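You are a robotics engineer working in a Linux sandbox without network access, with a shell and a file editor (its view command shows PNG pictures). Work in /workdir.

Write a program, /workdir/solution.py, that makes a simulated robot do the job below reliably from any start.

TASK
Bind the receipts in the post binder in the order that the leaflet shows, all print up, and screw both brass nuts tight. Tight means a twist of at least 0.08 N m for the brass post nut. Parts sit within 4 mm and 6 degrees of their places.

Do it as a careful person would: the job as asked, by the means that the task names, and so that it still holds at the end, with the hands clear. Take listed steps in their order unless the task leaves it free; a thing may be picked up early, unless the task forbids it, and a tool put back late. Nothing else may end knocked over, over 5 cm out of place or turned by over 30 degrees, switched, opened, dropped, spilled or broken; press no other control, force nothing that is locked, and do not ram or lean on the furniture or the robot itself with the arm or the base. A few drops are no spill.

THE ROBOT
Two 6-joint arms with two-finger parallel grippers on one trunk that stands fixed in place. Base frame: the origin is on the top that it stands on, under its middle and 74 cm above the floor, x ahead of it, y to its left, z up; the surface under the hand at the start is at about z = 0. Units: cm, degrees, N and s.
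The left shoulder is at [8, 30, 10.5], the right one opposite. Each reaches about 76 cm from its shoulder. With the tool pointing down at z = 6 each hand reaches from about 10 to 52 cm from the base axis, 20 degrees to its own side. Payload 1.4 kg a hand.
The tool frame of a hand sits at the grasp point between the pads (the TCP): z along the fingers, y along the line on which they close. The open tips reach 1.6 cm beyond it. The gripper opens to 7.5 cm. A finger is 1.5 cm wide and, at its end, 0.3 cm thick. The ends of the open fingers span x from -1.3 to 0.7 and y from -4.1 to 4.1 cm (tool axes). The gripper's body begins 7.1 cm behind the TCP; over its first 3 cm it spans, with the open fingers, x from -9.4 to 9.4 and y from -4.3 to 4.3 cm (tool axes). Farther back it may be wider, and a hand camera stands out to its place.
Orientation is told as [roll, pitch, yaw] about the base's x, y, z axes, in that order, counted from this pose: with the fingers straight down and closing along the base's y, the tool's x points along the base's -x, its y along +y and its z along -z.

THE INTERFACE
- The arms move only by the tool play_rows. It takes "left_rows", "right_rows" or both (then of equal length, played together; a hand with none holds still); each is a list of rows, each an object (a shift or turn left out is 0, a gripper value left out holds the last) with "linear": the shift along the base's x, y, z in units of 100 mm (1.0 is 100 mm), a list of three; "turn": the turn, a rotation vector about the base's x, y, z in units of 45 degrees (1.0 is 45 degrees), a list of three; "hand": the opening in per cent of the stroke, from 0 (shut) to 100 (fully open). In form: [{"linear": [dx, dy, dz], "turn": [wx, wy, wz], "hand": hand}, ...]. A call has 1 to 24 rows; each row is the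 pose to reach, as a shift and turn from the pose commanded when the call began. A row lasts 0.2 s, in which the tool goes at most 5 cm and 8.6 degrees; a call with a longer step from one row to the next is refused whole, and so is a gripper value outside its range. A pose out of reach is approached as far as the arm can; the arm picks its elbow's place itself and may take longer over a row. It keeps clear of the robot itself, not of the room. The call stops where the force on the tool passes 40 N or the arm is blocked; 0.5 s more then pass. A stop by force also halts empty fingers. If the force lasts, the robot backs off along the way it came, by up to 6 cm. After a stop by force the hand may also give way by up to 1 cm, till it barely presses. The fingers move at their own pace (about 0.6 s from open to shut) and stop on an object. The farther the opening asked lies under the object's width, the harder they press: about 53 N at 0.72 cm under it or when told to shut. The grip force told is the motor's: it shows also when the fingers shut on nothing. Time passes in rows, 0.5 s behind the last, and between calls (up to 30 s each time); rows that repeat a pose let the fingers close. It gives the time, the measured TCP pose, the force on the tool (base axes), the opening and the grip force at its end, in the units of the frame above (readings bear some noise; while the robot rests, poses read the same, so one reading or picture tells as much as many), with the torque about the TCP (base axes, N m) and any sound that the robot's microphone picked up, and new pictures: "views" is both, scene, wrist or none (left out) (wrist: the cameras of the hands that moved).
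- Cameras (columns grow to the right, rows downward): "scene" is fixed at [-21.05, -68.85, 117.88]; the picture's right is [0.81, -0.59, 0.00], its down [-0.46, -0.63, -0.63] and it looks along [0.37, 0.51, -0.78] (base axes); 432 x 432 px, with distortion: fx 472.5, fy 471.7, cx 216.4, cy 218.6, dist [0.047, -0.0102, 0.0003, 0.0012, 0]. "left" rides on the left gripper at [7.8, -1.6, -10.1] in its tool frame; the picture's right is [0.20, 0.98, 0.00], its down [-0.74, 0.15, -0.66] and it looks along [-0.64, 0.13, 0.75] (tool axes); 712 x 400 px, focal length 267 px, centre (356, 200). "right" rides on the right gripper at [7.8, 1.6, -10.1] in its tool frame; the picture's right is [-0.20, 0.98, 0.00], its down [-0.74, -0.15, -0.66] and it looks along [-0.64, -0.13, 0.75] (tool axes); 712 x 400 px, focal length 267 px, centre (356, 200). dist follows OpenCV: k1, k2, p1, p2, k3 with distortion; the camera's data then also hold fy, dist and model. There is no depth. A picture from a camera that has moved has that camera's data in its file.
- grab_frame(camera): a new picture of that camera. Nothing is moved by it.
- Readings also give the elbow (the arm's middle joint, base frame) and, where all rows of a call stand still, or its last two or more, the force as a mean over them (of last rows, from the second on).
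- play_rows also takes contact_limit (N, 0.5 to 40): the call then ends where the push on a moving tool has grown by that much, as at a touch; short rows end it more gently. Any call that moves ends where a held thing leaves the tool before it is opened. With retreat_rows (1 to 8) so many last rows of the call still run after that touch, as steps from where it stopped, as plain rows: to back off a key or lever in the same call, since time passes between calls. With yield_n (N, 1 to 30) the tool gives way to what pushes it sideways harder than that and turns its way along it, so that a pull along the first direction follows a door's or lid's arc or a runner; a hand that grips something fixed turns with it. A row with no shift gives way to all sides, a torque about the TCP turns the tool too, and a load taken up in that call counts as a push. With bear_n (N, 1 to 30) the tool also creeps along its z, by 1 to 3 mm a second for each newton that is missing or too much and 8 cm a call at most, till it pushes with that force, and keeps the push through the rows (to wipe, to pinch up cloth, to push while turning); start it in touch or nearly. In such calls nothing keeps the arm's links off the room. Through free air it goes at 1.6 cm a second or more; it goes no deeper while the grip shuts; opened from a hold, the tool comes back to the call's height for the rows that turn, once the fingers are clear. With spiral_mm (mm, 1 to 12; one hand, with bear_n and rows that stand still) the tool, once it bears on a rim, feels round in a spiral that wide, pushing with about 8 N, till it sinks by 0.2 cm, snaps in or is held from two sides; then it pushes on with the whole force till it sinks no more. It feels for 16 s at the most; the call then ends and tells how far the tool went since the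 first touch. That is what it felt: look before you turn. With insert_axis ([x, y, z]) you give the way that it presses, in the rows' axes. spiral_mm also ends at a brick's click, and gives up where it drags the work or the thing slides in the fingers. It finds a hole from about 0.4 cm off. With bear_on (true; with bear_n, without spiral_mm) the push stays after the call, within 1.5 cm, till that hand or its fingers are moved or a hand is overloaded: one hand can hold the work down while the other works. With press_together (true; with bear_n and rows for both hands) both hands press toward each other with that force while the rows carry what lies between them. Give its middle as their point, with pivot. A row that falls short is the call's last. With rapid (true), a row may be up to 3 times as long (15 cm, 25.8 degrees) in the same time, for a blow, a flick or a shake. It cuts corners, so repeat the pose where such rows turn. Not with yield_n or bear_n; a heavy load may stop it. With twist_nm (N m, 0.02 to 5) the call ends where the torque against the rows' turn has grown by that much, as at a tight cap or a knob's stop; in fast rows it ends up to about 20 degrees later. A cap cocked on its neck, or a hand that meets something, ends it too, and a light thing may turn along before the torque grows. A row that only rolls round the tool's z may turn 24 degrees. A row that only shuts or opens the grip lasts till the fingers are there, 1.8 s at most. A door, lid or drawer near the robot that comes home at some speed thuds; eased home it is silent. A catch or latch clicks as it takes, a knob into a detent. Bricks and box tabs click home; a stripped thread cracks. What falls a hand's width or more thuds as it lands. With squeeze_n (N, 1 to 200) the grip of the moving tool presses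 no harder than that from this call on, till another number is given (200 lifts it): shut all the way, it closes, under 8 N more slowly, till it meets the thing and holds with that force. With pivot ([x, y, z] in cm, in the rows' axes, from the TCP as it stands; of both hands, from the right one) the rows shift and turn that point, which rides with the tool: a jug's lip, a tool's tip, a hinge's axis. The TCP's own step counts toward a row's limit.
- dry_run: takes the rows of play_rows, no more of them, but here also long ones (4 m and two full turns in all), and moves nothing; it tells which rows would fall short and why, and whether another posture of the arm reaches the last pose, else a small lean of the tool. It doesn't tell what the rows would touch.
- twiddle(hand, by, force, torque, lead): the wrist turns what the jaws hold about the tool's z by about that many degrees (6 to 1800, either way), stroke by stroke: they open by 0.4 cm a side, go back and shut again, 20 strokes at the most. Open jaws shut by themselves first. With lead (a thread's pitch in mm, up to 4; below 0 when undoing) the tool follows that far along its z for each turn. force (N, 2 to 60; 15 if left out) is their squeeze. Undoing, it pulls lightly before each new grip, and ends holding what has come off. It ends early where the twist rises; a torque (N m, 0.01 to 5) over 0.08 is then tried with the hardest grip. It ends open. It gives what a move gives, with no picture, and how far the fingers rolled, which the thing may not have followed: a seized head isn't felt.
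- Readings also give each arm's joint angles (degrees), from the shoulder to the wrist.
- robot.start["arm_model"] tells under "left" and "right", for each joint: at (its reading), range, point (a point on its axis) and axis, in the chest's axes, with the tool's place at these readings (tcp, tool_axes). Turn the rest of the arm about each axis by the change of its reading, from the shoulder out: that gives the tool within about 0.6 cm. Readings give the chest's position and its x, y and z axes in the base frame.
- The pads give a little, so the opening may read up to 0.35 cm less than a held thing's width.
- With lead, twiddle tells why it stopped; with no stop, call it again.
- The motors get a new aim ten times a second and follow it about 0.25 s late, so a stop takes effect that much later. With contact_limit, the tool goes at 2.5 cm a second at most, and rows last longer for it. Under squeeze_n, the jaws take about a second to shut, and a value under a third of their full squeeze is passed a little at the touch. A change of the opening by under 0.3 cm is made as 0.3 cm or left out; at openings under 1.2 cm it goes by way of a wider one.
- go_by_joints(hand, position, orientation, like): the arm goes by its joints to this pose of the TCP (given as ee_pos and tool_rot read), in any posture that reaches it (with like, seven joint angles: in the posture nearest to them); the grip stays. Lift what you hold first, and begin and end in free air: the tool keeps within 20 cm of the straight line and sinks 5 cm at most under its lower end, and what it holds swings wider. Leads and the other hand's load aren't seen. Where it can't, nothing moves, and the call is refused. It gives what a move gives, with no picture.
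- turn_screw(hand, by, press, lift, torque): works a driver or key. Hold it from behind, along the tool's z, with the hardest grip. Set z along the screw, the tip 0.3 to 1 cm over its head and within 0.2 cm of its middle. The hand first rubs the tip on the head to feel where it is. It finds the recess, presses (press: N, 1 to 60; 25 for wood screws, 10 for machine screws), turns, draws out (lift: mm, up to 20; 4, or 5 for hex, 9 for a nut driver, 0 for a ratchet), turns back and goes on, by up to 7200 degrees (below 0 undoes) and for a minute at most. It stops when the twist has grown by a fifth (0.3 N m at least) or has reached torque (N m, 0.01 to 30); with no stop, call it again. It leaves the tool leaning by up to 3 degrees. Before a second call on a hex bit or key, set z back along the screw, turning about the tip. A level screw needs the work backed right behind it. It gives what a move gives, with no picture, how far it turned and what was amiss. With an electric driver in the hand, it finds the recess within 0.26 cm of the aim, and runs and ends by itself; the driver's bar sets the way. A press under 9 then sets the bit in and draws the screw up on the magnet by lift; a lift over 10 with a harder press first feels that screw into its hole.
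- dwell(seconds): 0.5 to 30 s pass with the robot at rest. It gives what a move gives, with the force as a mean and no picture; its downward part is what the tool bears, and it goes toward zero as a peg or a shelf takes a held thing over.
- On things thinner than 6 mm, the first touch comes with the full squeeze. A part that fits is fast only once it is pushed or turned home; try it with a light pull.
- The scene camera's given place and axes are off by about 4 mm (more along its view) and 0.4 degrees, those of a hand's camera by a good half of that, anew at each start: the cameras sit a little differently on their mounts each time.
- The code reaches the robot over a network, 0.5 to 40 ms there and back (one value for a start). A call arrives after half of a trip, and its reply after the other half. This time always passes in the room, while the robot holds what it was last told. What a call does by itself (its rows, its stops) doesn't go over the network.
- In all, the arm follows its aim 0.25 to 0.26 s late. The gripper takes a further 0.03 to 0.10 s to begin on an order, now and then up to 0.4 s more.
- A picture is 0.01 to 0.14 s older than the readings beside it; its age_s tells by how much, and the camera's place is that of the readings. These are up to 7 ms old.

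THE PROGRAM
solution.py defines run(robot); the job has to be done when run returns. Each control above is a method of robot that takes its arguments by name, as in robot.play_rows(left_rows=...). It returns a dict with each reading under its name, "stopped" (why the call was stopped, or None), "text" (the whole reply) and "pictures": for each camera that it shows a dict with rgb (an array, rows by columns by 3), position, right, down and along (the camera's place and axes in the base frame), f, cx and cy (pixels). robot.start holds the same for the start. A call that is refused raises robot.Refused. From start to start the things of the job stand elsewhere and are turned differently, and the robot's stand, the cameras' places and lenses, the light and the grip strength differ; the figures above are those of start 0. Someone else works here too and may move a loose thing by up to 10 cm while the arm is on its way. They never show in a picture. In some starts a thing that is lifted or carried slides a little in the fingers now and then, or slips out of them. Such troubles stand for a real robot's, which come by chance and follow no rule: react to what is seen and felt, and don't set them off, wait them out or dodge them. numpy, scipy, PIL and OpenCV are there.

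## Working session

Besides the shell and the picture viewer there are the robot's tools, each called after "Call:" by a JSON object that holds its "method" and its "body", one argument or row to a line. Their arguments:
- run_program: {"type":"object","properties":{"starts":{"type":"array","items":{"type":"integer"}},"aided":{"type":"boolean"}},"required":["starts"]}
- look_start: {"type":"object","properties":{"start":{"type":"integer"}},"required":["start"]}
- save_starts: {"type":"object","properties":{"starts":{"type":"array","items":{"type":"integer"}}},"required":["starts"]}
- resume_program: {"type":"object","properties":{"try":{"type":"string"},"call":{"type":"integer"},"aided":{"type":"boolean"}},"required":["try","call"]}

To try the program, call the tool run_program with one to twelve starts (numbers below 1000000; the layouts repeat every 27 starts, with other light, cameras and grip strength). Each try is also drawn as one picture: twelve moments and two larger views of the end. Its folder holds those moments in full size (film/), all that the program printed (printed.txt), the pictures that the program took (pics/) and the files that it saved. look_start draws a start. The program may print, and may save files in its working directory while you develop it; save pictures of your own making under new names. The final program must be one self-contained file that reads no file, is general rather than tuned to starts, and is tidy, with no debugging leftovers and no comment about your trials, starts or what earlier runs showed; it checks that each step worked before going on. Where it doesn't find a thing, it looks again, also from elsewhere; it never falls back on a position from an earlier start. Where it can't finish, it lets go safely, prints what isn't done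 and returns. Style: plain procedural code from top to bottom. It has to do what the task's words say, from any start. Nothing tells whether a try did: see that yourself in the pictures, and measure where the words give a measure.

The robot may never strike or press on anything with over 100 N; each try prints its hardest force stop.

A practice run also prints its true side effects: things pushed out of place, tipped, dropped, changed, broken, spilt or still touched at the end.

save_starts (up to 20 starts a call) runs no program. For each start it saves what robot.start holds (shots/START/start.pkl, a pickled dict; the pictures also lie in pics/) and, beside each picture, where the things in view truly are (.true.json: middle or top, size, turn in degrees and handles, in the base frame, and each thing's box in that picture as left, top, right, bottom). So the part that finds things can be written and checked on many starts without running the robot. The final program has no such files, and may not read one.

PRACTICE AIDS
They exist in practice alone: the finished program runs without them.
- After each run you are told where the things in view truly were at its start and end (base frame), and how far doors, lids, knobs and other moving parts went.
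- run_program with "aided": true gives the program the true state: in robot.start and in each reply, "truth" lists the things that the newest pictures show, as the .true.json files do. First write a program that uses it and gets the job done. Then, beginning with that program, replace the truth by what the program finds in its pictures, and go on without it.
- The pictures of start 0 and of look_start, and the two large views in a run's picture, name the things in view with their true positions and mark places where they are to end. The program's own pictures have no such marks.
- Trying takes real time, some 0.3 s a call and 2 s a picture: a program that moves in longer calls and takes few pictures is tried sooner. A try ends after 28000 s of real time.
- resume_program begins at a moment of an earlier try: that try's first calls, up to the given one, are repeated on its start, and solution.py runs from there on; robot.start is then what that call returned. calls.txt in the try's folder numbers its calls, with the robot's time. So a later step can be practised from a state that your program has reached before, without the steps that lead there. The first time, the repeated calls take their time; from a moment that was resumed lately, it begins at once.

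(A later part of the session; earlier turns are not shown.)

```bash
cd /workdir && cat src/c_find.py src/d_plan.py
```

```text
# ---------------------------------------------------------------- finding things

STACK = [colour + kind for colour in ORDER for kind in (" card", " bundle")] + ["cover", "strip"]
NUTS = ["first nut", "second nut"]
METAL_KINDS = ("nut", "strip")
LEAFLET_FOOT, LEAFLET_HALF = 54.0, 24.0  # the leaflet stands behind the binder and leans away from it
RIGHT_END, LEFT_END = -54.0, 50.0  # this job's part of the table, counted from the binder

things = {}  # the poses of the loose things whose places are known, and of the board
bound = []  # the things that are on the posts, from the bottom up
tight = []  # the nuts that are screwed tight


def kind_of(name):
    return name if name in SHAPES else name.split()[-1]


def shape_of(name):
    return SHAPES[kind_of(name)]


def lying_heights(kind):
    """The heights at which a thing's top may be, the likelier first."""
    height = SHAPES[kind]["size"][2]
    return [height] if kind in ("board", "bundle", "nut") else [height + REST_TOP, height]


def turned_round(shape, pose):
    return pose @ shift(x=shape["middle"]) @ turn(z=180) @ shift(x=-shape["middle"])


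def marks(view, kind, pose):
    """How plainly the holes or posts that tell a thing's way round show at this pose."""
    if kind == "board":
        return post_contrast(view, pose)
    return hole_contrast(view, pose, [np.zeros(3)] if kind == "nut" else SHAPES[kind]["holes"])


def recognise(view, kind, guess, expected=False):
    """Fits a thing of this kind near a rough pose, or gives None.  Of a thing that is expected there, less need be in view."""
    shape = SHAPES[kind]
    painted = shape["colour"] in HUES
    if painted and not shows_colour(view, shape, guess, 1):
        return None
    spread = {"nut": [1, 1, 0.2, 1, 1, 0.1], "strip": [1, 1, 0.7, 1, 3, 5]}.get(kind, [1, 1, 1, 4, 4, 5])
    found = fit(view, shape, guess, spread)
    other = turned_round(shape, found["pose"])
    if painted and marks(view, kind, other) > max(marks(view, kind, found["pose"]), 0.4):
        found = fit(view, shape, other, spread, (4,))
    if found["agree"] < 0.78 or found["seen"] < (0.45 if expected else 0.6) or marks(view, kind, found["pose"]) < (0.25 if expected else 0.4):
        return None
    return found if not painted or shows_colour(view, shape, found["pose"], 1 if expected else 2) else None


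def in_work_area(point):
    """Whether a point lies on the part of the table that belongs to this job, in front of the leaflet."""
    if "middle" not in room:
        return point[0] > 0
    aside = point[1] - room["middle"]
    return 0 < point[0] < (LEAFLET_FOOT if abs(aside) < LEAFLET_HALF - 5 else 72) and RIGHT_END < aside < LEFT_END


def is_taken(pose, name=None):
    """Whether another thing is known to lie at this pose."""
    return any(apart(pose, place) < (2.0 if other in NUTS else 3.0) for other, place in things.items() if other != name)


def name_for(view, kind, found):
    """Which of the job's things a sighting is, or None."""
    if kind == "bundle":
        colour = band_colour(view, found["pose"])
        return colour and colour + " bundle"
    if kind == "nut":
        return None if is_taken(found["pose"]) else next((name for name in NUTS if name in missing()), None)
    return kind


def lose(name, place):
    things.pop(name, None)
    room["lost at"][name] = place[:2, 3]


def missing():
    return [name for name in ["board"] + STACK + NUTS if name not in things and name not in bound]


def take_stock(view):
    """Notes where those things lie that the picture shows and whose places are not known, and where one seems to lie."""
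    middle = view["pose"][:3, 3] + 22 * view["pose"][:3, 2]
    for kind in dict.fromkeys(kind_of(name) for name in missing()):
        top = lying_heights(kind)[0]
        for guess in candidates(view, SHAPES[kind], top, middle, 26, 2 if "card" in kind else 5):
            if not in_work_area(guess[:3, 3]) or "board" in things and apart(guess, things["board"]) < 4:
                continue
            found = recognise(view, kind, guess)
            if found is None:
                if kind not in METAL_KINDS and shows_colour(view, SHAPES[kind], guess, 1):
                    room["hints"].append((kind, guess))
                continue
            name = name_for(view, kind, found)
            if name not in missing():
                continue
            if kind not in METAL_KINDS and name not in room["moved"]:
                learn_offsets(view, found, top)
            things[name] = levelled(found["pose"], top)
            if name == "board":
                room.setdefault("middle", things[name][1, 3])
                if "cover" in things and apart(things["cover"], things[name]) < 4:
                    del things["cover"]
            elif top > REST_TOP and name not in room["moved"]:
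                room["rests"].setdefault(name, things[name])


def find_again(view, name, radius):
    """The pose of a thing that the picture shows near where it was last seen, or None."""
    kind, last = kind_of(name), things[name]
    top = last[2, 3]
    for guess in [last] + sorted(candidates(view, SHAPES[kind], top, last[:3, 3], radius), key=lambda pose: apart(pose, last)):
        if kind != "nut" and abs(wrap(yaw_of(guess) - yaw_of(last))) > 90:
            guess = turned_round(SHAPES[kind], guess)
        found = recognise(view, kind, guess, expected=apart(guess, last) < 3.5)
        if found is None or is_taken(found["pose"], name) or kind == "bundle" and name_for(view, kind, found) != name:
            continue
        if kind == "nut":
            return levelled(found["pose"], top)
        top = min(lying_heights(kind), key=lambda height: abs(height - found["pose"][2, 3]) - 0.5 * (abs(height - top) < 0.5))
        learn_offsets(view, found, top)
        return levelled(found["pose"], found["pose"][2, 3])
    return None


# ---------------------------------------------------------------- ways through the room

BOARD_TOP = SHAPES["board"]["size"][2]
CRUISE = 13.5
FINGERS = np.array([(x, y, z) for x in (-1, 0.6) for y in (-3.9, -2, 0, 2, 3.9) for z in (FINGER_END, -2.5)])
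PALM = np.array([(x, y, -7.1) for x in (-9.4, -6, -3, 0, 3) for y in (-4.3, 0, 4.3)]
                + [(x, y, z) for x, z in ((9.4, -8.7), (10.8, -10.4), (6.2, -11.5)) for y in (-3.8, 0, 3.8)])
BODY = np.vstack([FINGERS, PALM])
PILLARS = [(6, 30, 7.4, 17), (6, -30, 7.4, 17), (0, 0, 6.0, 200)]  # the robot's own shoulders and trunk: x, y, radius, height


def shoulder_of(hand):
    return np.array([6.0, 30 * SIDE[hand]])


def other_than(hand):
    return "left" if hand == "right" else "right"


def bearing_of(hand, point):
    """The direction of a point from a shoulder, and its distance."""
    x, y = point[:2] - shoulder_of(hand)
    return np.degrees(np.arctan2(y, x)), np.hypot(x, y)


def nearest_hand(point):
    return min(SIDE, key=lambda hand: abs(bearing_of(hand, point)[1] - 24))


def stack_height():
    """The height of what is on the posts, above the board."""
    return sum(shape_of(name)["size"][2] for name in bound if name not in NUTS)


def footprint(name):
    length, width, height = shape_of(name)["size"]
    ends = (-length / 2, length / 2 + 1.4 * ("card" in name))
    return np.array([(x, y, -height) for x in np.linspace(*ends, 7) for y in (-width / 2, 0, width / 2)])


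def gap_to(points, pose, name):
    """How far, seen from above, a set of points, or each of many, is from a thing."""
    shape = shape_of(name)
    local = carry(inverse(pose), points)[..., :2] - [shape["middle"], 0]
    return (np.abs(local) - np.array(shape["size"][:2]) / 2).max(axis=-1).min(axis=-1)


def is_clear(points, floor=-1.0, at_binder=False):
    """Whether a set of points, or each of many, keeps off the table, the robot's trunk, the leaflets and the binder."""
    x, y, z = np.moveaxis(points, -1, 0)
    hit = z < floor
    for middle_x, middle_y, radius, height in PILLARS:
        hit |= (np.hypot(x - middle_x, y - middle_y) < radius) & (z < height)
    aside = y - room["middle"] if "middle" in room else 0
    hit |= ((np.abs(aside) < LEAFLET_HALF) | (aside < RIGHT_END - 3) | (aside > LEFT_END + 5)) & (x > LEAFLET_FOOT - 0.5 + z / 2)
    if "board" in things and not at_binder:
        along, across, up = np.moveaxis(carry(inverse(things["board"]), points), -1, 0)
        margin = 0.3 if floor < 0 else 2.5
        hit |= (np.abs(along - 0.7) < 7.3 + margin) & (np.abs(across) < 2.8 + margin) & (up < stack_height() + 1)
        hit |= (np.hypot(np.abs(along) - 4, across - 1.7) < 1.7 + margin) & (up < POST_TOP + 0.3)
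    return ~hit.any(axis=-1)


def shoulder_gap(hand, tools):
    """For a tool pose, or for each of many, how much room the gripper's body and its camera have beside the arm's own foot."""
    way = carry_each(tools, [(-4.4, 0, -5.2), (10.2, 0, -9.1)]) - [5.8, 30 * SIDE[hand], 0]
    return (np.linalg.norm(np.maximum(np.abs(way) - [0, 2.1, 8.6], 0), axis=-1) - [13.9, 6.9]).min(axis=-1)


def leaned(hand, pose):
    """The pose, with the fingers tilted away from the shoulder as far as it takes to reach it; or None."""
    outward = bearing_of(hand, pose[:3, 3])[0]
    for lean in range(0, 42, 2):
        tilted = turn(z=outward) @ turn(y=-lean) @ turn(z=-outward) @ pose
        tilted[:3, 3] = pose[:3, 3]
        if leeway(joints_for(hand, tilted)) > 1.5:
            return tilted
    return None


def raised(hand, q, height, furthest):
    """Joint readings for the tool at this height above where it is at q, drawn in as far as need be."""
    pose = forward(hand, q + arms[hand]["offset"])
    outward = pose[:2, 3] - shoulder_of(hand)
    radius = np.linalg.norm(outward)
    for inward in np.arange(max(radius - furthest, 0), 45, 2.0):
        higher = leaned(hand, shift(*-outward / radius * inward, max(height - pose[2, 3], 0)) @ pose)
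        if higher is not None and np.linalg.norm(turn_of(higher @ inverse(pose))) < 5 + inward:
            return joints_for(hand, higher)
    return q


def travel(hand, pose, opening=None):
    """Takes the tool to a pose in free air, by the lowest way that keeps it and what it holds clear of things."""
    arm = arms[hand]
    first, last = arm["q"], reach(hand, pose)
    points = BODY if arm["holds"] is None else np.vstack([BODY, carry(arm["grasped"], footprint(arm["holds"]))])
    up, down = (raised(hand, q, CRUISE, 99) for q in (first, last))
    out, back = (raised(hand, q, CRUISE + 1, 30) for q in (first, last))
    ways = []
    for stops in ([], [down], [up], [up, down], [up, out, back, down]):
        corners = [first, *stops, last]
        path = [q for a, b in zip(corners, corners[1:]) if np.abs(a - b).max() > 0.01 for q in joint_line(hand, a, b)]
        ways.append((sum(not is_clear(carry(forward(hand, q + arm["offset"]), points), floor=2.8) for q in path[1:-2]), path))
    if not follow(hand, min(ways, key=lambda way: way[0])[1], opening):
        raise Trouble("a move was stopped")


def facing(hand, bearing, radius, height, lean=0):
    """The pose with the tool at this bearing and distance from the shoulder."""
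    return shift(*shoulder_of(hand), height) @ turn(z=bearing) @ shift(x=radius) @ turn(y=-lean) @ DOWN


def make_way_for(hand):
    """Moves the other arm aside."""
    other = other_than(hand)
    beside = SIDE[other] * room.get("middle", 0) + 25
    aside = leaned(other, facing(other, SIDE[other] * np.clip(np.degrees(np.arctan2(beside, 19)), 0, 70), 19, 13))
    if np.linalg.norm((tool_pose(other) - aside)[:3, 3]) > 5:
        travel(other, aside)


def look_at(hand, point, height=1.0):
    """Takes a picture from where a point at this height shows best, just short of the shut fingers."""
    bearing, choices = bearing_of(hand, point)[0], []
    for radius in range(16, 56, 2):
        pose = leaned(hand, facing(hand, bearing, radius, 12.5 + height / 5, -10 * (radius < 18)))
        if pose is not None and (radius == 16 or is_clear(carry(shift(x=2) @ pose, BODY))):
            _, down, along = carry(inverse(pose @ arms[hand]["mount"]), [*point[:2], height])
            choices.append((abs(np.degrees(np.arctan2(down, along)) + 19), pose))
    make_way_for(hand)
    travel(hand, min(choices, key=lambda choice: choice[0])[1], opening=0)
    return look(hand)


def likely_place(name):
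    """Where to look first: where a thing was lost, else on its side of the binder."""
    aside = 0 if name in ("board", "strip") else -24 if kind_of(name) in ("bundle", "nut") else 28
    return room["lost at"].get(name, np.array([36, room.get("middle", 0) + aside]))


def survey(wanted, most=30):
    """Looks over the table, at the most promising places first, until it is known where these things are."""
    visited = []
    for _ in range(most):
        sought = [name for name in missing() if name in wanted]
        if not sought:
            return
        kinds = [kind_of(name) for name in sought]
        hints = [pose[:2, 3] for kind, pose in room["hints"] if kind in kinds
                 and all(gap_to(pose[None, :3, 3], place, name) > 0.5 for name, place in things.items())]
        grid = [np.array([x, room.get("middle", 0) + y]) for x in (15, 30, 45, 58) for y in range(-45, 46, 15)]
        places = [(place, 0) for place in grid] + [(place, 25) for place in hints]
        places += [(room["lost at"][name], 40) for name in sought if name in room["lost at"]]
        choices = []
        for place, promise in places:
            gaps = np.linalg.norm(np.reshape(visited, (-1, 2)) - place, axis=1)
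            if in_work_area(place) and not (gaps < 5).any():
                far = min(np.linalg.norm(place - likely_place(name)) for name in sought)
                choices.append((0.7 * far + np.maximum(24 - gaps, 0).sum() - promise, place))
        if not choices:
            return
        visited.append(min(choices, key=lambda choice: choice[0])[1])
        room["hints"] = [hint for hint in room["hints"] if np.linalg.norm(hint[1][:2, 3] - visited[-1]) > 5]
        take_stock(look_at(nearest_hand(visited[-1]), visited[-1]))


# ---------------------------------------------------------------- choosing a grip

LEANS = (0, 8, 16, 24, 32, 38, 42, -10, -20)
RELAY = 16  # what laying a thing down on its way costs, in the units of strain


def opening_for(name):
    return min(shape_of(name)["size"][1] + 2.4, 7.5)


def grip_on(name, spin, lean, along=0.0):
    """The tool's pose in a thing's frame.  It leans about the line on which the fingers close."""
    depth = shape_of(name)["depth"] - (0 if name in NUTS else 0.75 * abs(np.sin(np.radians(lean))))
    return shift(along, 0, -depth) @ turn(z=spin) @ turn(y=-lean) @ DOWN @ shift(-FINGER_MIDDLE, 0, -FINGER_END)


def spins_for(name):
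    """The ways round in which the hand can take a thing, as far as they differ."""
    return (0, 180) if len(shape_of(name)["spins"]) == 1 else (0,)


def alike(name, poses):
    """For a pose, or for each of many, the poses in which a thing looks the same."""
    return poses[..., None, :, :] @ np.array([turn(z=spin) for spin in shape_of(name)["spins"]])


def strain(hand, name, poses, grip, lifts=(0, 3), at_binder=False, least=3.0):
    """How awkward a thing is to hold with this grip at each of these poses and so far above them; infinite if it can't be."""
    tools = poses @ grip
    room_left = np.min([leeway(joints_for(hand, shift(z=lift) @ tools)) for lift in lifts], axis=0)
    beside = shoulder_gap(hand, tools)
    cost = 60 / np.clip(room_left, 1, 20) + np.abs(joints_for(hand, tools)[..., 5]) / 50 + 12 * np.maximum(3.5 - beside, 0)
    reach_out = opening_for(name) / 2 + 0.3
    palm = carry_each(tools, PALM)
    possible = (room_left > least) & (beside > 0) & is_clear(palm, at_binder=at_binder)
    possible &= is_clear(carry_each(tools, FINGERS * [1, reach_out / 3.9, 1]), at_binder=at_binder)
    if not at_binder:
        tips = carry_each(tools, [(x, y, FINGER_END) for x in (-1, 0.6) for y in (-reach_out, reach_out)])
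        gap = np.min([gap_to(tips, things[other], other) for other in things if other != name], axis=0)
        cost += 60 * np.clip(0.6 - gap, 0, 1) + 8 * np.maximum(3.5 - palm[..., 2].min(axis=-1), 0)
    return np.where(possible, cost, np.inf)


def easiest(hand, name, pose, grip, **options):
    """The least strain of a grip among the poses that are like this one, and that pose."""
    poses = alike(name, pose)
    costs = strain(hand, name, poses, grip, **options)
    return costs.min(), poses[costs.argmin()]


def setbacks(name, hand, grip):
    """What it costs that a grip has failed before."""
    return 12 * sum(failed[:2] == (name, hand) and np.allclose(failed[2], grip) for failed in room["failed"])


def seat_of(name):
    """A thing's pose in the binder's frame when it has gone down the posts; a nut's when it starts on its stud."""
    if name in NUTS:
        return shift(*POSTS[NUTS.index(name)]) @ shift(z=POST_TOP - BOARD_TOP + 0.85)
    return shift(0, 1.7 * (name == "strip"), stack_height() + shape_of(name)["size"][2])


def rise_to_tips(name):
    """How far above its seat a thing is when it touches the tips of the studs."""
    return POST_TOP - BOARD_TOP + shape_of(name)["size"][2] - seat_of(name)[2, 3]


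def grips_for_binder(name):
    """The grips with which a hand can put a thing on the posts: cost, hand, grip and the thing's pose on the binder."""
    choices = []
    for hand in SIDE:
        binder = arms[hand].get("binder", things["board"])
        for spin in spins_for(name):
            for lean in LEANS:
                grip = grip_on(name, spin, lean)
                cost, pose = easiest(hand, name, binder @ seat_of(name), grip, lifts=(0.3, rise_to_tips(name) + 1.6), at_binder=True, least=4)
                if cost < np.inf:
                    choices.append((cost + abs(lean) / 2 + lean ** 2 / 40 + setbacks(name, hand, grip), hand, grip, inverse(binder) @ pose))
    return sorted(choices, key=lambda choice: choice[0])


def grips_for_moving(name):
    """The grips with which a hand can lift a thing from where it lies: cost, hand and grip.  A far one may be taken askew."""
    length, width, _ = shape_of(name)["size"]
    alongs = (0,) if name in NUTS else np.array([0, -0.2, 0.2, -0.37, 0.37]) * length
    for skews in (0,), (-12, 12) if width > 5 else ():
        choices = []
        for hand, spin in itertools.product(SIDE, spins_for(name)):
            grips = [(abs(lean) / 3 + 2 * abs(along) + abs(skew) / 2, grip_on(name, spin + skew, lean, along))
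                     for lean, along, skew in itertools.product(LEANS, alongs, skews)]
            grips = [(cost + easiest(hand, name, things[name], grip)[0] + setbacks(name, hand, grip), hand, grip) for cost, grip in grips]
            choices += [choice for choice in sorted(grips, key=lambda choice: choice[0])[:4] if choice[0] < np.inf]
        if choices:
            break
    return choices


def free_spots(name, near):
    """Poses on the bare table where a thing could be laid down, and for each the cost of its narrowness and its distance from a point."""
    others = [(pose, other) for other, pose in things.items() if other != name] + [(pose, "cover") for pose in room["rests"].values()]
    others += [(pose, NUTS[0]) for pose in room["bad spots"]]
    yaws = range(0, 360 // len(shape_of(name)["spins"]), 20)
    spots = np.array([shift(x, room["middle"] + y, shape_of(name)["size"][2]) for x in range(12, 51, 2) for y in range(-48, 21, 2)])
    spots = (spots[:, None] @ np.array([turn(z=yaw) for yaw in yaws])).reshape(-1, 4, 4)
    points = carry_each(spots, footprint(name))
    gap = np.min([gap_to(points, *other) for other in others], axis=0)
    free = is_clear(points) & (gap > 1.4) & (points[..., 0].min(axis=-1) > 9) & (points[..., 0].max(axis=-1) < LEAFLET_FOOT - 2)
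    return spots[free], 4 * np.maximum(4.5 - gap[free], 0) + 0.1 * np.linalg.norm(spots[free, :2, 3] - near, axis=1)


def plan_relay(name, binder_grips):
    """The cost, hand, grip and spot with which to move a thing on its way to the binder.  The cost is infinite if there is none."""
    spots, narrowness = free_spots(name, things[name][:2, 3])

    def holding(hand, grip, least):
        return strain(hand, name, alike(name, spots), grip, least=least)

    onward = narrowness + np.min([cost + holding(hand, grip, 6).min(axis=1) for cost, hand, grip, _ in binder_grips[:5]], axis=0)
    plain = [holding(hand, grip_on(name, spin, lean), 6).min(axis=1) for hand in SIDE for spin in spins_for(name) for lean in (0, 16)]
    again = np.min([costs + (costs + onward).min(initial=np.inf) for costs in plain], axis=0)
    onward = np.minimum(onward, narrowness + again + RELAY)
    best = (np.inf, None, None, None)
    for cost, hand, grip in grips_for_moving(name) if len(spots) else []:
        costs = cost + holding(hand, grip, 4) + onward[:, None] + RELAY
        best = min(best, (costs.min(), hand, grip, alike(name, spots).reshape(-1, 4, 4)[costs.argmin()]), key=lambda plan: plan[0])
    return best


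def plan_binding(name, binder_grips):
    """The cost, hand, grip and seat with which to put a thing straight on the posts."""
    plans = [(cost + easiest(hand, name, things[name], grip)[0], hand, grip, seat) for cost, hand, grip, seat in binder_grips]
    return min(plans, key=lambda plan: plan[0])
```

```bash
cd /workdir && head -c 29000 src/e_task.py
```

```text
# ---------------------------------------------------------------- picking up and laying down

def over(hand, tool, height):
    """The pose so far above this one, leaning if it has to."""
    pose = leaned(hand, shift(z=height) @ tool)
    if pose is None:
        raise Trouble("a pose is out of reach")
    return pose


def ahead_of(hand, pose):
    """The pose a little higher from which the approach to this one begins."""
    return forward(hand, reach(hand, pose) - RUN_UP * [0, 1, 0.5, 0, 0, 0] + arms[hand]["offset"])


def locate(hand, name):
    """Looks at a thing from well above, and notes its pose."""
    seen = find_again(look_at(hand, things[name][:3, 3]), name, 14)
    if seen is None:
        lose(name, things[name])
        raise Trouble("it is not where it was")
    things[name] = seen


def close_in(hand, name, grip):
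    """Goes over a thing and looks until its pose is known from near by.  Gives the tool's pose on it."""
    moved = np.inf
    for _ in range(5):
        cost, pose = easiest(hand, name, things[name], grip, least=1)
        if cost == np.inf:
            raise Trouble("another grip is needed")
        if moved < 1.3:
            return pose @ grip
        above = over(hand, pose @ grip, 4.5)
        travel(hand, ahead_of(hand, above), opening_for(name))
        approach(hand, reach(hand, above), learn=0.7)
        seen = find_again(look(hand), name, 8)
        note("close", name, seen, things[name])
        if seen is None:
            locate(hand, name)
            travel(hand, ahead_of(hand, above), opening_for(name))
        else:
            things[name] = seen
        moved = np.linalg.norm((things[name] - pose)[:3, 3])
    raise Trouble("its place is not clear")


def has_hold(hand, name):
    """Whether the fingers are as far apart as they are on this thing."""
    width = shape_of(name)["size"][1]
    return width - 0.5 < arms[hand]["width"] < width * 1.15 + 0.1


def pick(hand, name, grip):
    """Takes a thing with this grip and lifts it a little."""
    arm = arms[hand]
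    room["trying"] = (name, hand, grip)
    tool = close_in(hand, name, grip)
    pose = tool @ inverse(grip)
    held_off = max(shape_of(name)["depth"] - pose[2, 3], 0)  # by the table, at a thin thing that lies on it
    for _ in range(3):
        approach(hand, reach(hand, tool), learn=0 if held_off else 0.4)
        if -0.19 < (tool_pose(hand) - tool)[2, 3] < 0.1 + held_off:
            break
    set_fingers(hand, 0)
    note("gripped", name, tool, hand)
    if not has_hold(hand, name):
        raise Trouble("the fingers missed it")
    arm["holds"], arm["grasped"] = name, inverse(tool_pose(hand)) @ pose
    room["moved"].add(name)
    lose(name, pose)
    slide(hand, over(hand, tool, 4.5))
    see_held(hand)


def see_held(hand):
    """Measures how the held thing sits in the fingers, where it may have slid.  False if the picture does not tell."""
    arm = arms[hand]
    name = arm["holds"]
    if not has_hold(hand, name):
        raise Trouble("it slipped out of the fingers")
    view, expected, fits = look(hand), tool_pose(hand) @ arm["grasped"], []
    spread = [0.3, 0.3, 0.3, 2, 2, 0.1] if name in NUTS else [1, 0.3, 0.35, 2, 4, 3]
    for slid in (0, -0.3, 0.3) if name in NUTS else (0, -0.9, 0.9, -1.8, 1.8):
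        fits.append(fit(view, shape_of(name), expected @ shift(x=slid), spread))
        if fits[-1]["agree"] > 0.9:
            break
    found = max(fits, key=lambda one: one["agree"])
    if name == "strip":
        holes = find_rounds(view, found["pose"], shape_of(name)["holes"], [(0, 0.33)], 2.0)
        found = fit(view, shape_of(name), expected, spread, (4,), holes) if len(holes) == 2 else found
    note("held", name, found, expected)
    if found["agree"] > 0.6:
        arm["grasped"] = inverse(tool_pose(hand)) @ found["pose"]
    return found["agree"] > 0.6


def fingertip_depth(hand):
    """How far the fingertips reach below the bottom of what they hold, if they do."""
    arm = arms[hand]
    tips = carry(inverse(arm["grasped"]), [(-0.95, 0, FINGER_END), (0.55, 0, FINGER_END)])
    return max(-tips[:, 2].min() - shape_of(arm["holds"])["size"][2], 0)


def lay_down(hand, spot):
    """Lays what the hand holds on the table at this pose."""
    arm = arms[hand]
    name, tool = arm["holds"], shift(z=fingertip_depth(hand)) @ spot @ inverse(arm["grasped"])
    room["bad spots"].append(spot)
    above = over(hand, tool, 4.5)
    travel(hand, above)
    if not has_hold(hand, name):
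        raise Trouble("it slipped out of the fingers")
    approach(hand, reach(hand, tool), learn=0)
    room["bad spots"].pop()
    set_fingers(hand, opening_for(name))
    arm["holds"], things[name] = None, spot
    slide(hand, above)


def relay(name, binder_grips, plan):
    """Moves a thing to a spot from which it is easier to take.  If the spot is narrow, its neighbours are looked at first."""
    _, hand, grip, spot = plan
    points = carry(spot, footprint(name))
    neighbours = [other for other in things if other not in (name, "board") and gap_to(points, things[other], other) < 4]
    if neighbours:
        view = look_at(hand, spot[:3, 3])
        for other in neighbours:
            seen = find_again(view, other, 3)
            things[other] = things[other] if seen is None else seen
        _, hand, grip, spot = min(plan_relay(name, binder_grips), (1e3, hand, grip, spot), key=lambda choice: choice[0])
    note("relay", name, hand, grip, spot)
    make_way_for(hand)
    pick(hand, name, grip)
    lay_down(hand, spot)


def draw_in(name):
    """Draws a thing that lies too far off for any grip nearer, with the shut fingers behind it."""
    hand = nearest_hand(things[name][:3, 3])
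    locate(hand, name)
    pose, (length, width, _) = things[name], shape_of(name)["size"]
    away = np.sign(pose[:2, 1] @ (pose[:2, 3] - shoulder_of(hand)))
    way, hooks = shift(*pose[:3, 1] * away * -10), []
    for along, lean in itertools.product(np.linspace(-0.38, 0.38, 5) * length, range(0, 44, 2)):
        behind = carry(pose, [along, away * (width / 2 + 2.4), 0])
        hook = facing(hand, *bearing_of(hand, behind), 0.75 * np.sin(np.radians(lean)), lean) @ shift(-FINGER_MIDDLE, 0, -FINGER_END)
        if leeway(joints_for(hand, shift(z=2) @ hook)) > 1 and is_clear(carry(hook, np.vstack([FINGERS * [1, 0.2, 1], PALM])), floor=-3):
            hooks.append((lean + 2 * abs(along), hook))
    if not hooks:
        raise Trouble("it is out of reach")
    hook = min(hooks, key=lambda choice: choice[0])[1]
    note("draw in", name, hook, way)
    travel(hand, over(hand, hook, 4), opening=0)
    lose(name, way @ pose)
    slide(hand, shift(z=-0.2) @ hook, step=0.8)
    slide(hand, way @ shift(z=-0.2) @ hook, step=0.7)
    slide(hand, shift(*pose[:3, 1] * away * 2) @ way @ shift(z=4) @ hook)


# ---------------------------------------------------------------- the binder

HOVER = 0.6  # the gap between a thing and the studs before it is dipped onto them
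STUD_MIDDLES = POSTS + [0, 0, POST_TOP - BOARD_TOP - 0.4]
STUD_RINGS = [(-0.45, 0.25), (0.3, 0.25), (0.4, 0.17)]  # a stud's radius at heights above its middle
CAPTURE = 0.055  # about how far off a hole may be and still go down its post
DRIFT = 0.07  # how far a dip takes the tool towards the shoulder


def behind(view, shape, pose):
    """The view without the part that a thing at this pose hides."""
    length, width, height = shape["size"]
    corners = [(x * (length / 2 + 0.3), y * (width / 2 + 0.3), z) for x in (-1, 1) for y in (-1, 1) for z in (0.2, -height)]
    border = cv2.convexHull(np.int32(np.clip(pixels(view, carry(pose, corners)), -999, 1999)))
    return dict(view, clear=cv2.fillConvexPoly(view["clear"].copy(), border, 0))


def see_top(view, guess, names):
    """The binder's pose and the studs that show, if the picture shows the topmost sheet of these things on the posts; else None."""
    sheets = [name for name in names if kind_of(name) not in METAL_KINDS]
    top = sheets[-1] if sheets else "board"
    shape, height = shape_of(top), sum(shape_of(name)["size"][2] for name in sheets)
    expected, spread = levelled(guess, BOARD_TOP + height), [1, 1, 0.6, 2, 2, 5]
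    for rough in [expected] + candidates(view, shape, expected[2, 3], expected[:3, 3], 13, 2):
        if abs(wrap(yaw_of(rough) - yaw_of(guess))) > 90:
            rough = turned_round(shape, rough)
        open_view = behind(view, SHAPES["strip"], rough @ shift(0, 1.7, 0.5)) if "strip" in names else view
        found = fit_closely(open_view, shape, rough, spread, (0, -0.35, 0.35))
        bare = [middle for middle, nut in zip(STUD_MIDDLES, NUTS) if nut not in names]
        studs = find_rounds(view, found["pose"] @ shift(z=-height), bare, STUD_RINGS, 0.7)
        if top == "board":
            found = fit(view, shape, rough, spread, anchors=studs)
        note("top", top, found, expected)
        if not shows_colour(open_view, shape, found["pose"], 1):
            continue
        if found["agree"] < 0.7 or found["seen"] < 0.3 or "bundle" in top and name_for(view, "bundle", found) not in (top, None):
            continue
        if learn_offsets(view, found, BOARD_TOP + height):
            return levelled(found["pose"], found["pose"][2, 3] - height), studs
    return None, []


def see_binder(view, guess, names):
    """The binder's exact pose, if the picture shows it with these things on the posts; else None."""
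    binder, studs = see_top(view, guess, names)
    if binder is None or not studs and NUTS[1] not in names:
        return None
    if studs:
        middles, seen = map(np.array, zip(*studs))
        step = solve(lambda trial: 2 * (pixels(view, carry(binder @ nudge(trial), middles)) - seen).ravel(), np.zeros(6),
                     [0.2, 0.2, 0.1, 0.01, 0.01, 1.0 if len(studs) == 2 else 0.2], scale=5)[0]
        note("studs", "", (seen - pixels(view, carry(binder, middles))).ravel(), step[[0, 1, 2, 5]])
        binder = binder @ nudge(step)
    if "strip" in names:
        expected = binder @ shift(0, 1.7, sum(shape_of(name)["size"][2] for name in STACK))
        found = fit(view, dict(SHAPES["strip"], holes=[]), expected, [0.1, 0.1, 0.1, 1, 1, 1], (3,))
        note("top", "strip", found, expected)
        if found["agree"] < 0.4 or names[-1] in NUTS and see_nut(view, binder, names[-1]) is None:
            return None
    return binder


def see_nut(view, binder, name):
    """The pose of a nut on its post, or None if the picture shows none there."""
    post = binder @ shift(*POSTS[NUTS.index(name)])
    heights = np.linspace(stack_height() + 1.3, seat_of(name)[2, 3] + 0.4, 4)
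    fits = [fit(view, SHAPES["nut"], post @ shift(z=z), [0.15, 0.15, 0.3, 1, 1, 0.1], (4,)) for z in heights]
    found = max(fits, key=lambda one: one["agree"])
    note("top", name, found, post)
    return found["pose"] if found["agree"] > 0.6 else None


def keep_station(hand, binder):
    """Notes the binder's pose together with the arm's corrections, which hold best round there."""
    arm = arms[hand]
    arm["binder"] = things["board"] = binder
    arm["station"] = {key: arm[key] for key in ("offset", "doubt", "seen_at", "bias")}


def find_binder(hand, names):
    """The binder's rough pose, sought from well above and from several sides; None unless it bears just these things."""
    for aside in (0, -8, 8):
        view = look_at(hand, things["board"][:3, 3] + [0, aside, 0], BOARD_TOP + stack_height())
        arms[hand]["doubt"] = arms[hand]["doubt"] + np.eye(6) * 0.3 ** 2
        binder = see_top(view, things["board"], names)[0]
        if binder is not None:
            return binder
    return None


def measure_binder(hand, tool, opening, names):
    """Measures the binder with the empty hand at this pose in the binder's frame.  False unless it bears just these things."""
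    arm = arms[hand]
    make_way_for(hand)
    arm.update(arm.get("station", {}))
    binder = arm["binder"] if "binder" in arm and apart(arm["binder"], things["board"]) < 3.5 else None
    for _ in range(4):
        binder = find_binder(hand, names) if binder is None else binder
        if binder is None:
            return False
        pose = over(hand, binder @ tool, 0)
        travel(hand, ahead_of(hand, pose), opening)
        approach(hand, reach(hand, pose))
        seen = see_binder(look(hand), binder, names)
        if seen is not None:
            keep_station(hand, seen)
            if np.linalg.norm((seen - binder)[:3, 3]) < 1.0:
                return True
        binder = seen
    return False


def sunk_below(hand, pose):
    """How far below this pose the held thing is."""
    return (pose - tool_pose(hand) @ arms[hand]["grasped"])[2, 3]


def press_past_shoulders(hand, touching):
    """Presses a thing that is on the studs harder and harder, until it slips over the shoulders of the posts."""
    name, first = arms[hand]["holds"], sunk_below(hand, touching)
    for depth in (1.2, 2.5, 4.0):
        dip(hand, depth)
        note("press", name, depth, sunk_below(hand, touching))
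        if sunk_below(hand, touching) - first > min(0.8, rise_to_tips(name) - 1.0):
            return True
    return name == "strip"


def thread(hand, seat):
    """Gets the held thing's holes over the studs, trying about until it sinks."""
    arm = arms[hand]
    name = arm["holds"]
    arm.update(arm["station"])
    touching = arm["binder"] @ seat @ shift(z=rise_to_tips(name))
    holes = np.zeros((1, 3)) if name in NUTS else shape_of(name)["holes"]
    travel(hand, over(hand, touching @ inverse(arm["grasped"]), HOVER + 1.7))
    # The belief tells for each of the errors how likely it is that the thing has to be aimed that far off.
    steps = np.arange(-0.45, 0.46, 0.03)
    errors = np.array([(x, y) for x in steps for y in steps])
    expected = arm.setdefault("aim off", DRIFT * turn(z=bearing_of(hand, touching[:3, 3])[0])[:2, 0])

    def nearness(offset, spread):
        return np.exp(-((errors - offset) ** 2).sum(axis=1) / (2 * spread ** 2))

    belief = nearness(expected, 0.06) + 0.03 * nearness(expected, 0.18)
    for _ in range(11):
        if not see_held(hand):
            raise Trouble("it is not to be seen in the fingers")
        chances = np.array([belief @ nearness(error, CAPTURE) for error in errors])
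        q = reach(hand, shift(*errors[chances.argmax()]) @ touching @ inverse(arm["grasped"]))
        for _ in range(4):
            approach(hand, q - shoulder_turn(hand, q, HOVER), learn=0.4)
            gap = (tool_pose(hand) @ arm["grasped"] - touching)[2, 3]
            landing = forward(hand, arm["q"] + arm["offset"] + shoulder_turn(hand, arm["q"], gap)) @ arm["grasped"]
            offset = (carry(landing, holes) - carry(touching, holes))[:, :2].mean(axis=0)
            if gap > 0.2 and belief @ nearness(offset, CAPTURE) > 0.55 * chances.max():
                break
        dip(hand, gap + 1.0)
        on_studs = sunk_below(hand, touching) > (0.3 if name in NUTS else 0.5)
        note("dip", name, offset, expected, gap, sunk_below(hand, touching), hand)
        if on_studs and (name in NUTS or press_past_shoulders(hand, touching)):
            arm["aim off"] = 0.65 * expected + 0.35 * offset
            return
        belief = belief * (1 - 0.75 * nearness(offset, CAPTURE)) * (1 if on_studs else 1 - 0.8 * nearness(offset, 0.12))
        dip(hand, -sunk_below(hand, touching) - HOVER - 0.8)
    raise Trouble("the holes do not find the studs")


def lower(hand, seat):
    """Carries the held thing down the posts, lets go and rises again."""
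    arm = arms[hand]
    see_held(hand)
    name, depth = arm["holds"], fingertip_depth(hand)
    tool = arm["binder"] @ seat @ shift(z=depth + 0.2 if depth > 0 else -0.1) @ inverse(arm["grasped"])
    depth_of_posts = -carry(inverse(tool) @ arm["binder"], POSTS + [0, 0, POST_TOP - BOARD_TOP])[:, 2].min()
    if name not in NUTS:
        slide(hand, shift(z=max(depth_of_posts - 6.5, 0)) @ tool, step=0.8)
    note("lowered", name, tool)
    set_fingers(hand, opening_for(name))
    arm["holds"] = None
    lose(name, arm["binder"])
    slide(hand, over(hand, tool, rise_to_tips(name) + HOVER + 0.8))


def press_down(hand, name):
    """Pushes a thing that may have stuck on the posts down to its seat, with the shut fingers between them."""
    grip = grip_on(name, 90, 0) @ shift(z=-shape_of(name)["depth"])
    poses = arms[hand]["binder"] @ shift(0, 1.7, seat_of(name)[2, 3]) @ np.array([turn(), turn(z=180)])
    tool = max(poses @ grip, key=lambda pose: leeway(joints_for(hand, pose)))
    above = over(hand, tool, rise_to_tips(name) + 1.5)
    travel(hand, above, opening=0)
    slide(hand, over(hand, tool, 0), step=0.6)
    dip(hand, 2.5)
    slide(hand, above)


def viewpoint_for(name, grip, seat):
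    return seat @ shift(z=rise_to_tips(name) + HOVER + 0.8) @ grip


def is_seated(name, hand, grip, seat):
    """Whether a thing that was let go at the binder is in its place there.  If it is not, it is pushed down once."""
    if measure_binder(hand, viewpoint_for(name, grip, seat), opening_for(name), bound + [name]):
        return True
    if name in NUTS or room.pop("let go", None) != name:
        return False
    press_down(hand, name)
    return is_seated(name, hand, grip, seat)


def bind(name):
    """Takes a thing one step towards its place on the posts."""
    grips = grips_for_binder(name)
    if not grips:
        raise Trouble("the binder is out of reach")
    if name not in things and name in room["moved"] and np.linalg.norm(likely_place(name) - things["board"][:2, 3]) < 7:
        room["trying"] = (name, *grips[0][1:3])
        if is_seated(name, *grips[0][1:]):
            bound.append(name)
            return
    survey([name])
    if name not in things:
        raise Trouble("it is not to be found")
    cost, hand, grip, seat = plan_binding(name, grips)
    plan = plan_relay(name, grips) if cost > grips[0][0] + RELAY + 9 else (np.inf,)
    if plan[0] < cost:
        relay(name, grips, plan)
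    elif cost == np.inf:
        draw_in(name)
    else:
        note("plan", name, hand, grip, seat)
        room["trying"] = (name, hand, grip)
        if not measure_binder(hand, viewpoint_for(name, grip, seat), opening_for(name), bound):
            raise Trouble("the binder is not to be seen")
        pick(hand, name, grip)
        thread(hand, seat)
        lower(hand, seat)
        room["let go"] = name
        binder = see_binder(look(hand), arms[hand]["binder"], bound + [name])
        if binder is not None:
            keep_station(hand, binder)
            bound.append(name)


# ---------------------------------------------------------------- the nuts

PITCH = 0.08
NUT_SQUEEZE = 20  # firm enough to tighten a nut, and light enough to slip on it before the binder turns
FIRM = 0.16  # N m beyond the twist of a nut that runs free: twice what counts as tight


def plan_strokes(name):
    """The hand and the grip that turn a nut furthest at a stroke, and the nut's yaws through that stroke."""
    yaws, plans = np.arange(360, -360, -6), []
    for hand, lean in itertools.product(SIDE, (0, 16, 32)):
        centre, grip = (arms[hand].get("binder", things["board"]) @ seat_of(name))[:3, 3], grip_on(name, 0, lean)
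        costs = strain(hand, name, np.array([lying(*centre, yaw) for yaw in yaws]), grip, lifts=(-0.5, 2), at_binder=True, least=4)
        for run in np.split(np.arange(len(yaws)), np.flatnonzero(np.isinf(costs))):
            if len(run) > 5:
                plans.append((costs[run[1:]].mean() - len(run) + lean + setbacks(name, hand, grip) / 3, hand, grip, yaws[run[1:]]))
    if not plans:
        raise Trouble("it is out of reach")
    return min(plans, key=lambda plan: plan[0])[1:]


def centre_on_nut(hand, grip, centre, yaw):
    """Brings the open fingers round a nut on its post, by looking at it.  Gives the middle of its top."""
    for _ in range(4):
        approach(hand, reach(hand, lying(*centre, yaw) @ grip), learn=0.4)
        found = fit(look(hand), SHAPES["nut"], shift(*centre), [0.4, 0.4, 0.3, 1, 1, 0.1], (8, 5))
        note("top", "first nut", found, shift(*centre))
        if found["agree"] < 0.55:
            raise Trouble("it is not to be seen on its post")
        centre = found["pose"][:3, 3]
        error = (tool_pose(hand) - lying(*centre, yaw) @ grip)[:3, 3]
        if np.abs(error).max() < 0.17:
            break
    return centre


def tighten(name):
    """Screws a nut down stroke by stroke, until it has twice stood firm against a short last stroke."""
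    hand, grip, yaws = plan_strokes(name)
    room["trying"] = (name, hand, grip)
    _, _, viewing_grip, seat = next(choice for choice in grips_for_binder(name) if choice[1] == hand)
    if not measure_binder(hand, viewpoint_for(name, viewing_grip, seat), opening_for(name), bound):
        if measure_binder(hand, viewpoint_for(name, viewing_grip, seat), opening_for(name), bound[:-1]):
            bound.pop()
        raise Trouble("it is not to be seen on its post")
    centre = (arms[hand]["binder"] @ seat_of(name))[:3, 3]
    travel(hand, lying(*centre, yaws[0]) @ shift(z=2) @ grip, 5.0)
    free_twists, seated, firm = [], False, 0
    for _ in range(5000 // (6 * len(yaws)) + 4):
        centre = centre_on_nut(hand, grip, centre, yaws[0])
        set_fingers(hand, 0, NUT_SQUEEZE)
        if not has_hold(hand, name):
            raise Trouble("the fingers missed it")
        stroke = [reach(hand, lying(*centre, yaw) @ shift(z=PITCH * (yaw - yaws[0]) / 360) @ grip) for yaw in yaws[1:]]
        if seated:
            follow(hand, stroke[:3])
            seated = arms[hand]["twist"] > np.median(free_twists or [0.12]) + FIRM
            firm = firm + 1 if seated else 0
        else:
            seated = not follow(hand, stroke, twist_nm=0.08)
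            free_twists += [] if seated else [arms[hand]["twist"]]
        note("stroke", name, hand, seated, firm, centre, stroke)
        set_fingers(hand, 5.0)
        if firm == 2:
            tight.append(name)
            break
        reached = np.abs(np.array(stroke) - arms[hand]["q"]).sum(axis=1).argmin()
        follow(hand, [reach(hand, lying(*centre, yaw) @ shift(z=0.3) @ grip) for yaw in yaws[reached::-1]])
    slide(hand, over(hand, tool_pose(hand), 3.5))


# ---------------------------------------------------------------- the job

def recover():
    """After trouble: lays down what a hand still holds, and lifts the hands clear."""
    room["failed"].append(room.pop("trying", (None,) * 3))
    for hand, arm in arms.items():
        name = arm["holds"]
        if name is not None and not has_hold(hand, name):
            lose(name, tool_pose(hand))
            arm["holds"] = name = None
        if name is None and arm["width"] > 0.5:
            set_fingers(hand, min(arm["width"] + 1.7, 7.5))
        at_posts = not is_clear(carry(tool_pose(hand), BODY) - [0, 0, 1], floor=-3)
        slide(hand, over(hand, tool_pose(hand), max((12 if at_posts else 7) - tool_pose(hand)[2, 3], 0)))
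        if name is not None:
            spots, narrowness = free_spots(name, np.array([25, 15 * SIDE[hand]]))
            spots = alike(name, spots)
            costs = strain(hand, name, spots, inverse(arm["grasped"]), least=4) + narrowness[:, None]
            if costs.size and costs.min() < np.inf:
                lay_down(hand, spots.reshape(-1, 4, 4)[costs.argmin()])


def prepare(robot):
    start_arms(robot)
    room.update({"moved": set(), "rests": {}, "bad spots": [], "lost at": {}, "hints": [], "failed": []})
    for hand in SIDE:
        learn_mount(hand, robot.start["pictures"][hand])
        take_stock(make_view(hand, robot.start["pictures"][hand]))


def stand_ready():
    for hand in SIDE:
        slide(hand, leaned(hand, shift(z=3) @ tool_pose(hand)))
        travel(hand, forward(hand, raised(hand, arms[hand]["q"], CRUISE + 1, 19) + arms[hand]["offset"]))


def attempt(step, *arguments):
    """Takes a step.  If it goes wrong, says so and brings the hands back into order."""
    try:
        step(*arguments)
        room.pop("trying", None)
    except (Trouble, room["robot"].Refused) as trouble:
        print(*arguments, "-", trouble)
        note("TROUBLE", *arguments[:1] or [""], str(trouble))
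        for _ in range(3):
            try:
                return recover()
            except (Trouble, room["robot"].Refused) as further:
                print("while clearing up -", further)
                note("TROUBLE", "recover", str(further))


def withdraw():
    """Takes both hands well clear of the binder."""
    for hand in SIDE:
        make_way_for(other_than(hand))


def run(robot):
    prepare(robot)
    attempt(stand_ready)
    for _ in range(3):
        attempt(survey, ["board"])
    if "board" in things:
        attempt(survey, missing(), 16)
        for name in STACK + NUTS:
            for _ in range(12):
                if name not in (tight if name in NUTS else bound):
                    note("checkpoint", name)
                    attempt(tighten if name in bound else bind, name)
            if name not in bound:
                break
    attempt(withdraw)
    undone = [name + " is not on the posts" for name in STACK + NUTS if name not in bound]
    undone += [name + " is not tight" for name in NUTS if name in bound and name not in tight]
    print("Not done: " + "; ".join(undone) if undone else "The receipts are bound and both nuts are tight.")
```

```bash
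cd /workdir && tail -c +29001 src/e_task.py; echo ------; cat dev.py r1.py; echo -----; cat sum.py; echo ----; cat t8.py
```

```text
------


# ---- DEV
import pickle, time, traceback, json
FIRST = {}
np.set_printoptions(precision=2, suppress=True, linewidth=200)
TRUTH = {}
LOG = []
class Spy:
    def __init__(s, r):
        s.r = r; s.Refused = r.Refused; s.start = r.start; s.n = 0; s.note(r.start); s.last = r.start
    def note(s, reply):
        for t in reply.get('truth') or []:
            if 'nut' not in t['name']: TRUTH[t['name']] = t
        for t in reply.get('truth') or []:
            key = (t['name'], len([k for k in FIRST if k[0] == t['name'] and np.linalg.norm(np.subtract(FIRST[k]['centre'], t['centre'])) > 1]) if 'nut' in t['name'] else 0)
            if key not in FIRST and not room.get('moved'): FIRST[key] = t; json.dump(list(FIRST.values()), open('layout.json', 'w'))
        if reply.get('truth'):
            TRUTH['nuts'] = [t for t in reply['truth'] if 'nut' in t['name']]
    def __getattr__(s, name):
        def call(**k):
            reply = getattr(s.r, name)(**k); s.n += 1; s.note(reply)
            if name not in ('grab_frame', 'dry_run'): s.last = reply
            extra = [l for l in reply['text'].split('\n') if not l.startswith(('left_', 'right_', 'chest', 'time_s', 'stops so far'))]
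            if name not in ('grab_frame', 'dry_run') and (extra or reply['stopped']): say('   !!', name, reply['stopped'], extra)
            return reply
        return call
OUT = open('notes.txt', 'w')
def say(*a):
    R = room.get('robot'); print('[%d %.0fs]' % (R.n, R.last['time_s']) if R else '', *a, file=OUT, flush=True)
_look = look
def look(hand):
    import sys
    v = _look(hand); a = arms[hand]
    LOG.append(dict(n=room['robot'].n, hand=hand, q=v['q'], offset=a['offset'].copy(), doubt=a['doubt'].copy(), width=a['width'], tag=sys._getframe(1).f_code.co_name, truth=dict(TRUTH),
                    things=dict(things), bound=list(bound), holds=a['holds'], grasped=a.get('grasped'), binder=a.get('binder'), mount=a['mount']))
    if len(LOG) % 10 == 0: pickle.dump(LOG, open('log.pkl', 'wb'))
    return v
def tname(name):
    return {'board': 'binder back board', 'cover': 'binder front cover', 'strip': 'steel clamp strip'}.get(name, name.replace(' card', ' tab card').replace(' bundle', ' banded receipt bundle'))
def show(name):
    if 'nut' in name: return ' '.join(f"N{t['centre']} y{t['yaw']} t{t['tilt']} z{t['foot_top_z']}" for t in TRUTH.get('nuts', []))
    t = TRUTH.get(tname(name)); return f"T{t['centre'][:2]} y{t['yaw']} t{t['tilt']} z{t['foot_top_z']}" if t else ''
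def pp(p): return f"{p[:3,3]} {turn_of(p @ DOWN if p[2,2] < 0 else p)}"
def force(hand):
    r = room['robot'].last; return f"F {r[hand+'_ft_force']} T {r[hand+'_torque']} w {r[hand+'_gripper_width']} g {r[hand+'_grasp_force']}"
def note(tag, name, *a):
    if tag in ('top', 'held'):
        e = inverse(a[1]) @ a[0]['pose']; say(tag, name, 'ag %.2f seen %.2f' % (a[0]['agree'], a[0]['seen']), 'd', pp(e), show(name), show('board') if tag == 'top' and name != 'board' else '')
    elif tag in ('plan', 'relay'):
        g = a[1]; say('==', tag, name, a[0], 'flip' if g[0, 0] > 0 else 'straight', 'lean %.0f' % np.degrees(np.arcsin(g[0, 2] * -np.sign(g[0, 0]))), 'along %.0f' % g[0, 3], pp(a[2]), 'from', pp(things[name]))
    elif tag == 'dip':
        say(tag, a[0], 'exp', a[1], 'gap %.2f sunk %.2f' % a[2:4], force(a[4]) if name in NUTS + ['strip'] else '')
    elif tag == 'checkpoint': checkpoint()
    elif tag == 'stroke':
        h = a[0]; q = arms[h]['q']; say(tag, a[1], a[2], 'z %.2f' % a[3][2], 'at', np.abs(np.array(a[4]) - q).sum(axis=1).argmin() + 1, 'of', len(a[4]), 'lag %.1f' % (backward(h, arms[h]['aim']) - q)[5], force(h), show('board'))
    elif tag == 'close':
        say(tag, name, None if a[0] is None else pp(inverse(a[1]) @ a[0]), show(name))
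    elif tag == 'gripped':
        say(tag, (tool_pose(a[1]) - a[0])[:3, 3], force(a[1]))
    elif tag == 'lowered':
        h = [h for h in arms if arms[h]['holds']][0]; say(tag, (tool_pose(h) - a[0])[:3, 3], force(h))
    else: say(tag, name, *[pp(x) if getattr(x, 'shape', 0) == (4, 4) else np.round(x, 2) if not isinstance(x, str) else x for x in a])
def checkpoint():
    pickle.dump((arms, things, bound, tight, {k: v for k, v in room.items() if k != 'robot'}), open('state_%d.pkl' % room['robot'].n, 'wb'))
def restore(robot, run, n):
    start_arms(Spy(robot)); room['robot'].n = n
    a, t, b, ti, r = pickle.load(open(f'/workdir/runs/{run}/state_{n}.pkl', 'rb')); arms.update(a); things.update(t); bound[:] = b; tight[:] = ti; room.update(r)
_run = run
def run(robot):
    t0 = time.time()
    try: _run(Spy(robot))
    except Exception: say(traceback.format_exc()); raise
    finally:
        pickle.dump(LOG, open('log.pkl', 'wb')); say('end %.0f s' % (time.time() - t0), 'cpu %.0f' % time.process_time(), len(bound), len(tight))
-----
import sys,glob,re
for d in sorted(glob.glob(f'/workdir/runs/{sys.argv[1]}*')):
    L=open(d+'/notes.txt').read().split('\n');out=[];dips=0
    for l in L:
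        if ' dip ' in l: dips+=1
        if '== plan' in l or ' end ' in l:
            if dips: out.append(f'd{dips}')
            dips=0
        n=re.match(r'\[(\d+)',l);n=n and n.group(1);t=l.split('] ',1)[-1]
        if 'TROUBLE' in l: out.append(f'\n  {n} {t[8:]};')
        elif '!!' in l and "None ['stops so far" not in l: out.append(f'\n  {n} {t.strip()[:130]};')
        elif '== ' in l: w=t.split();out.append(w[1][0]+':'+w[2][:2]+(w[3][0] if w[3] in('card','bundle') else ''))
        elif t.startswith(('surveyed','end','board','draw')): out.append(t[:90] if not t.startswith('draw') else 'DRAW')
    print(d.split('/')[-1],' '.join(out)[:1100])
----
from lay import *
def desc(g): 
    z=g[:3,2];return '%s%d%s'%('F' if g[0,0]>0 else 'n',round(np.degrees(np.arcsin(z[0]*-np.sign(g[0,0])))),'' if abs(g[0,3])<1.6 else '@%.0f'%g[0,3])
ims=[]
for i in [int(x) for x in sys.argv[1:]] or range(27):
    yb=load_layout(i);out=[];t0=time.time();nrel=0
    for n in S.STACK+S.NUTS:
        if n not in S.things: continue
        G=S.grips_for_binder(n);s=''
        for _ in range(3):
            c,h,g,seat=S.plan_binding(n,G)
            p=S.plan_relay(n,G) if c>G[0][0]+S.RELAY+9 else (np.inf,)
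            if c<=p[0] and c<np.inf: s+=h[0].upper()+desc(g)+('!' if c>60 else '');break
            if p[0]==np.inf: s+='NONE';break
            s+=p[1][0].upper()+desc(p[2])+('!' if p[0]>90 else '')+'>';S.things[n]=p[3];nrel+=1
        out.append(s);del S.things[n];S.bound.append(n)
    print(i,round(yb),' '.join(out),'| %d %.0fs'%(nrel,time.time()-t0))
```

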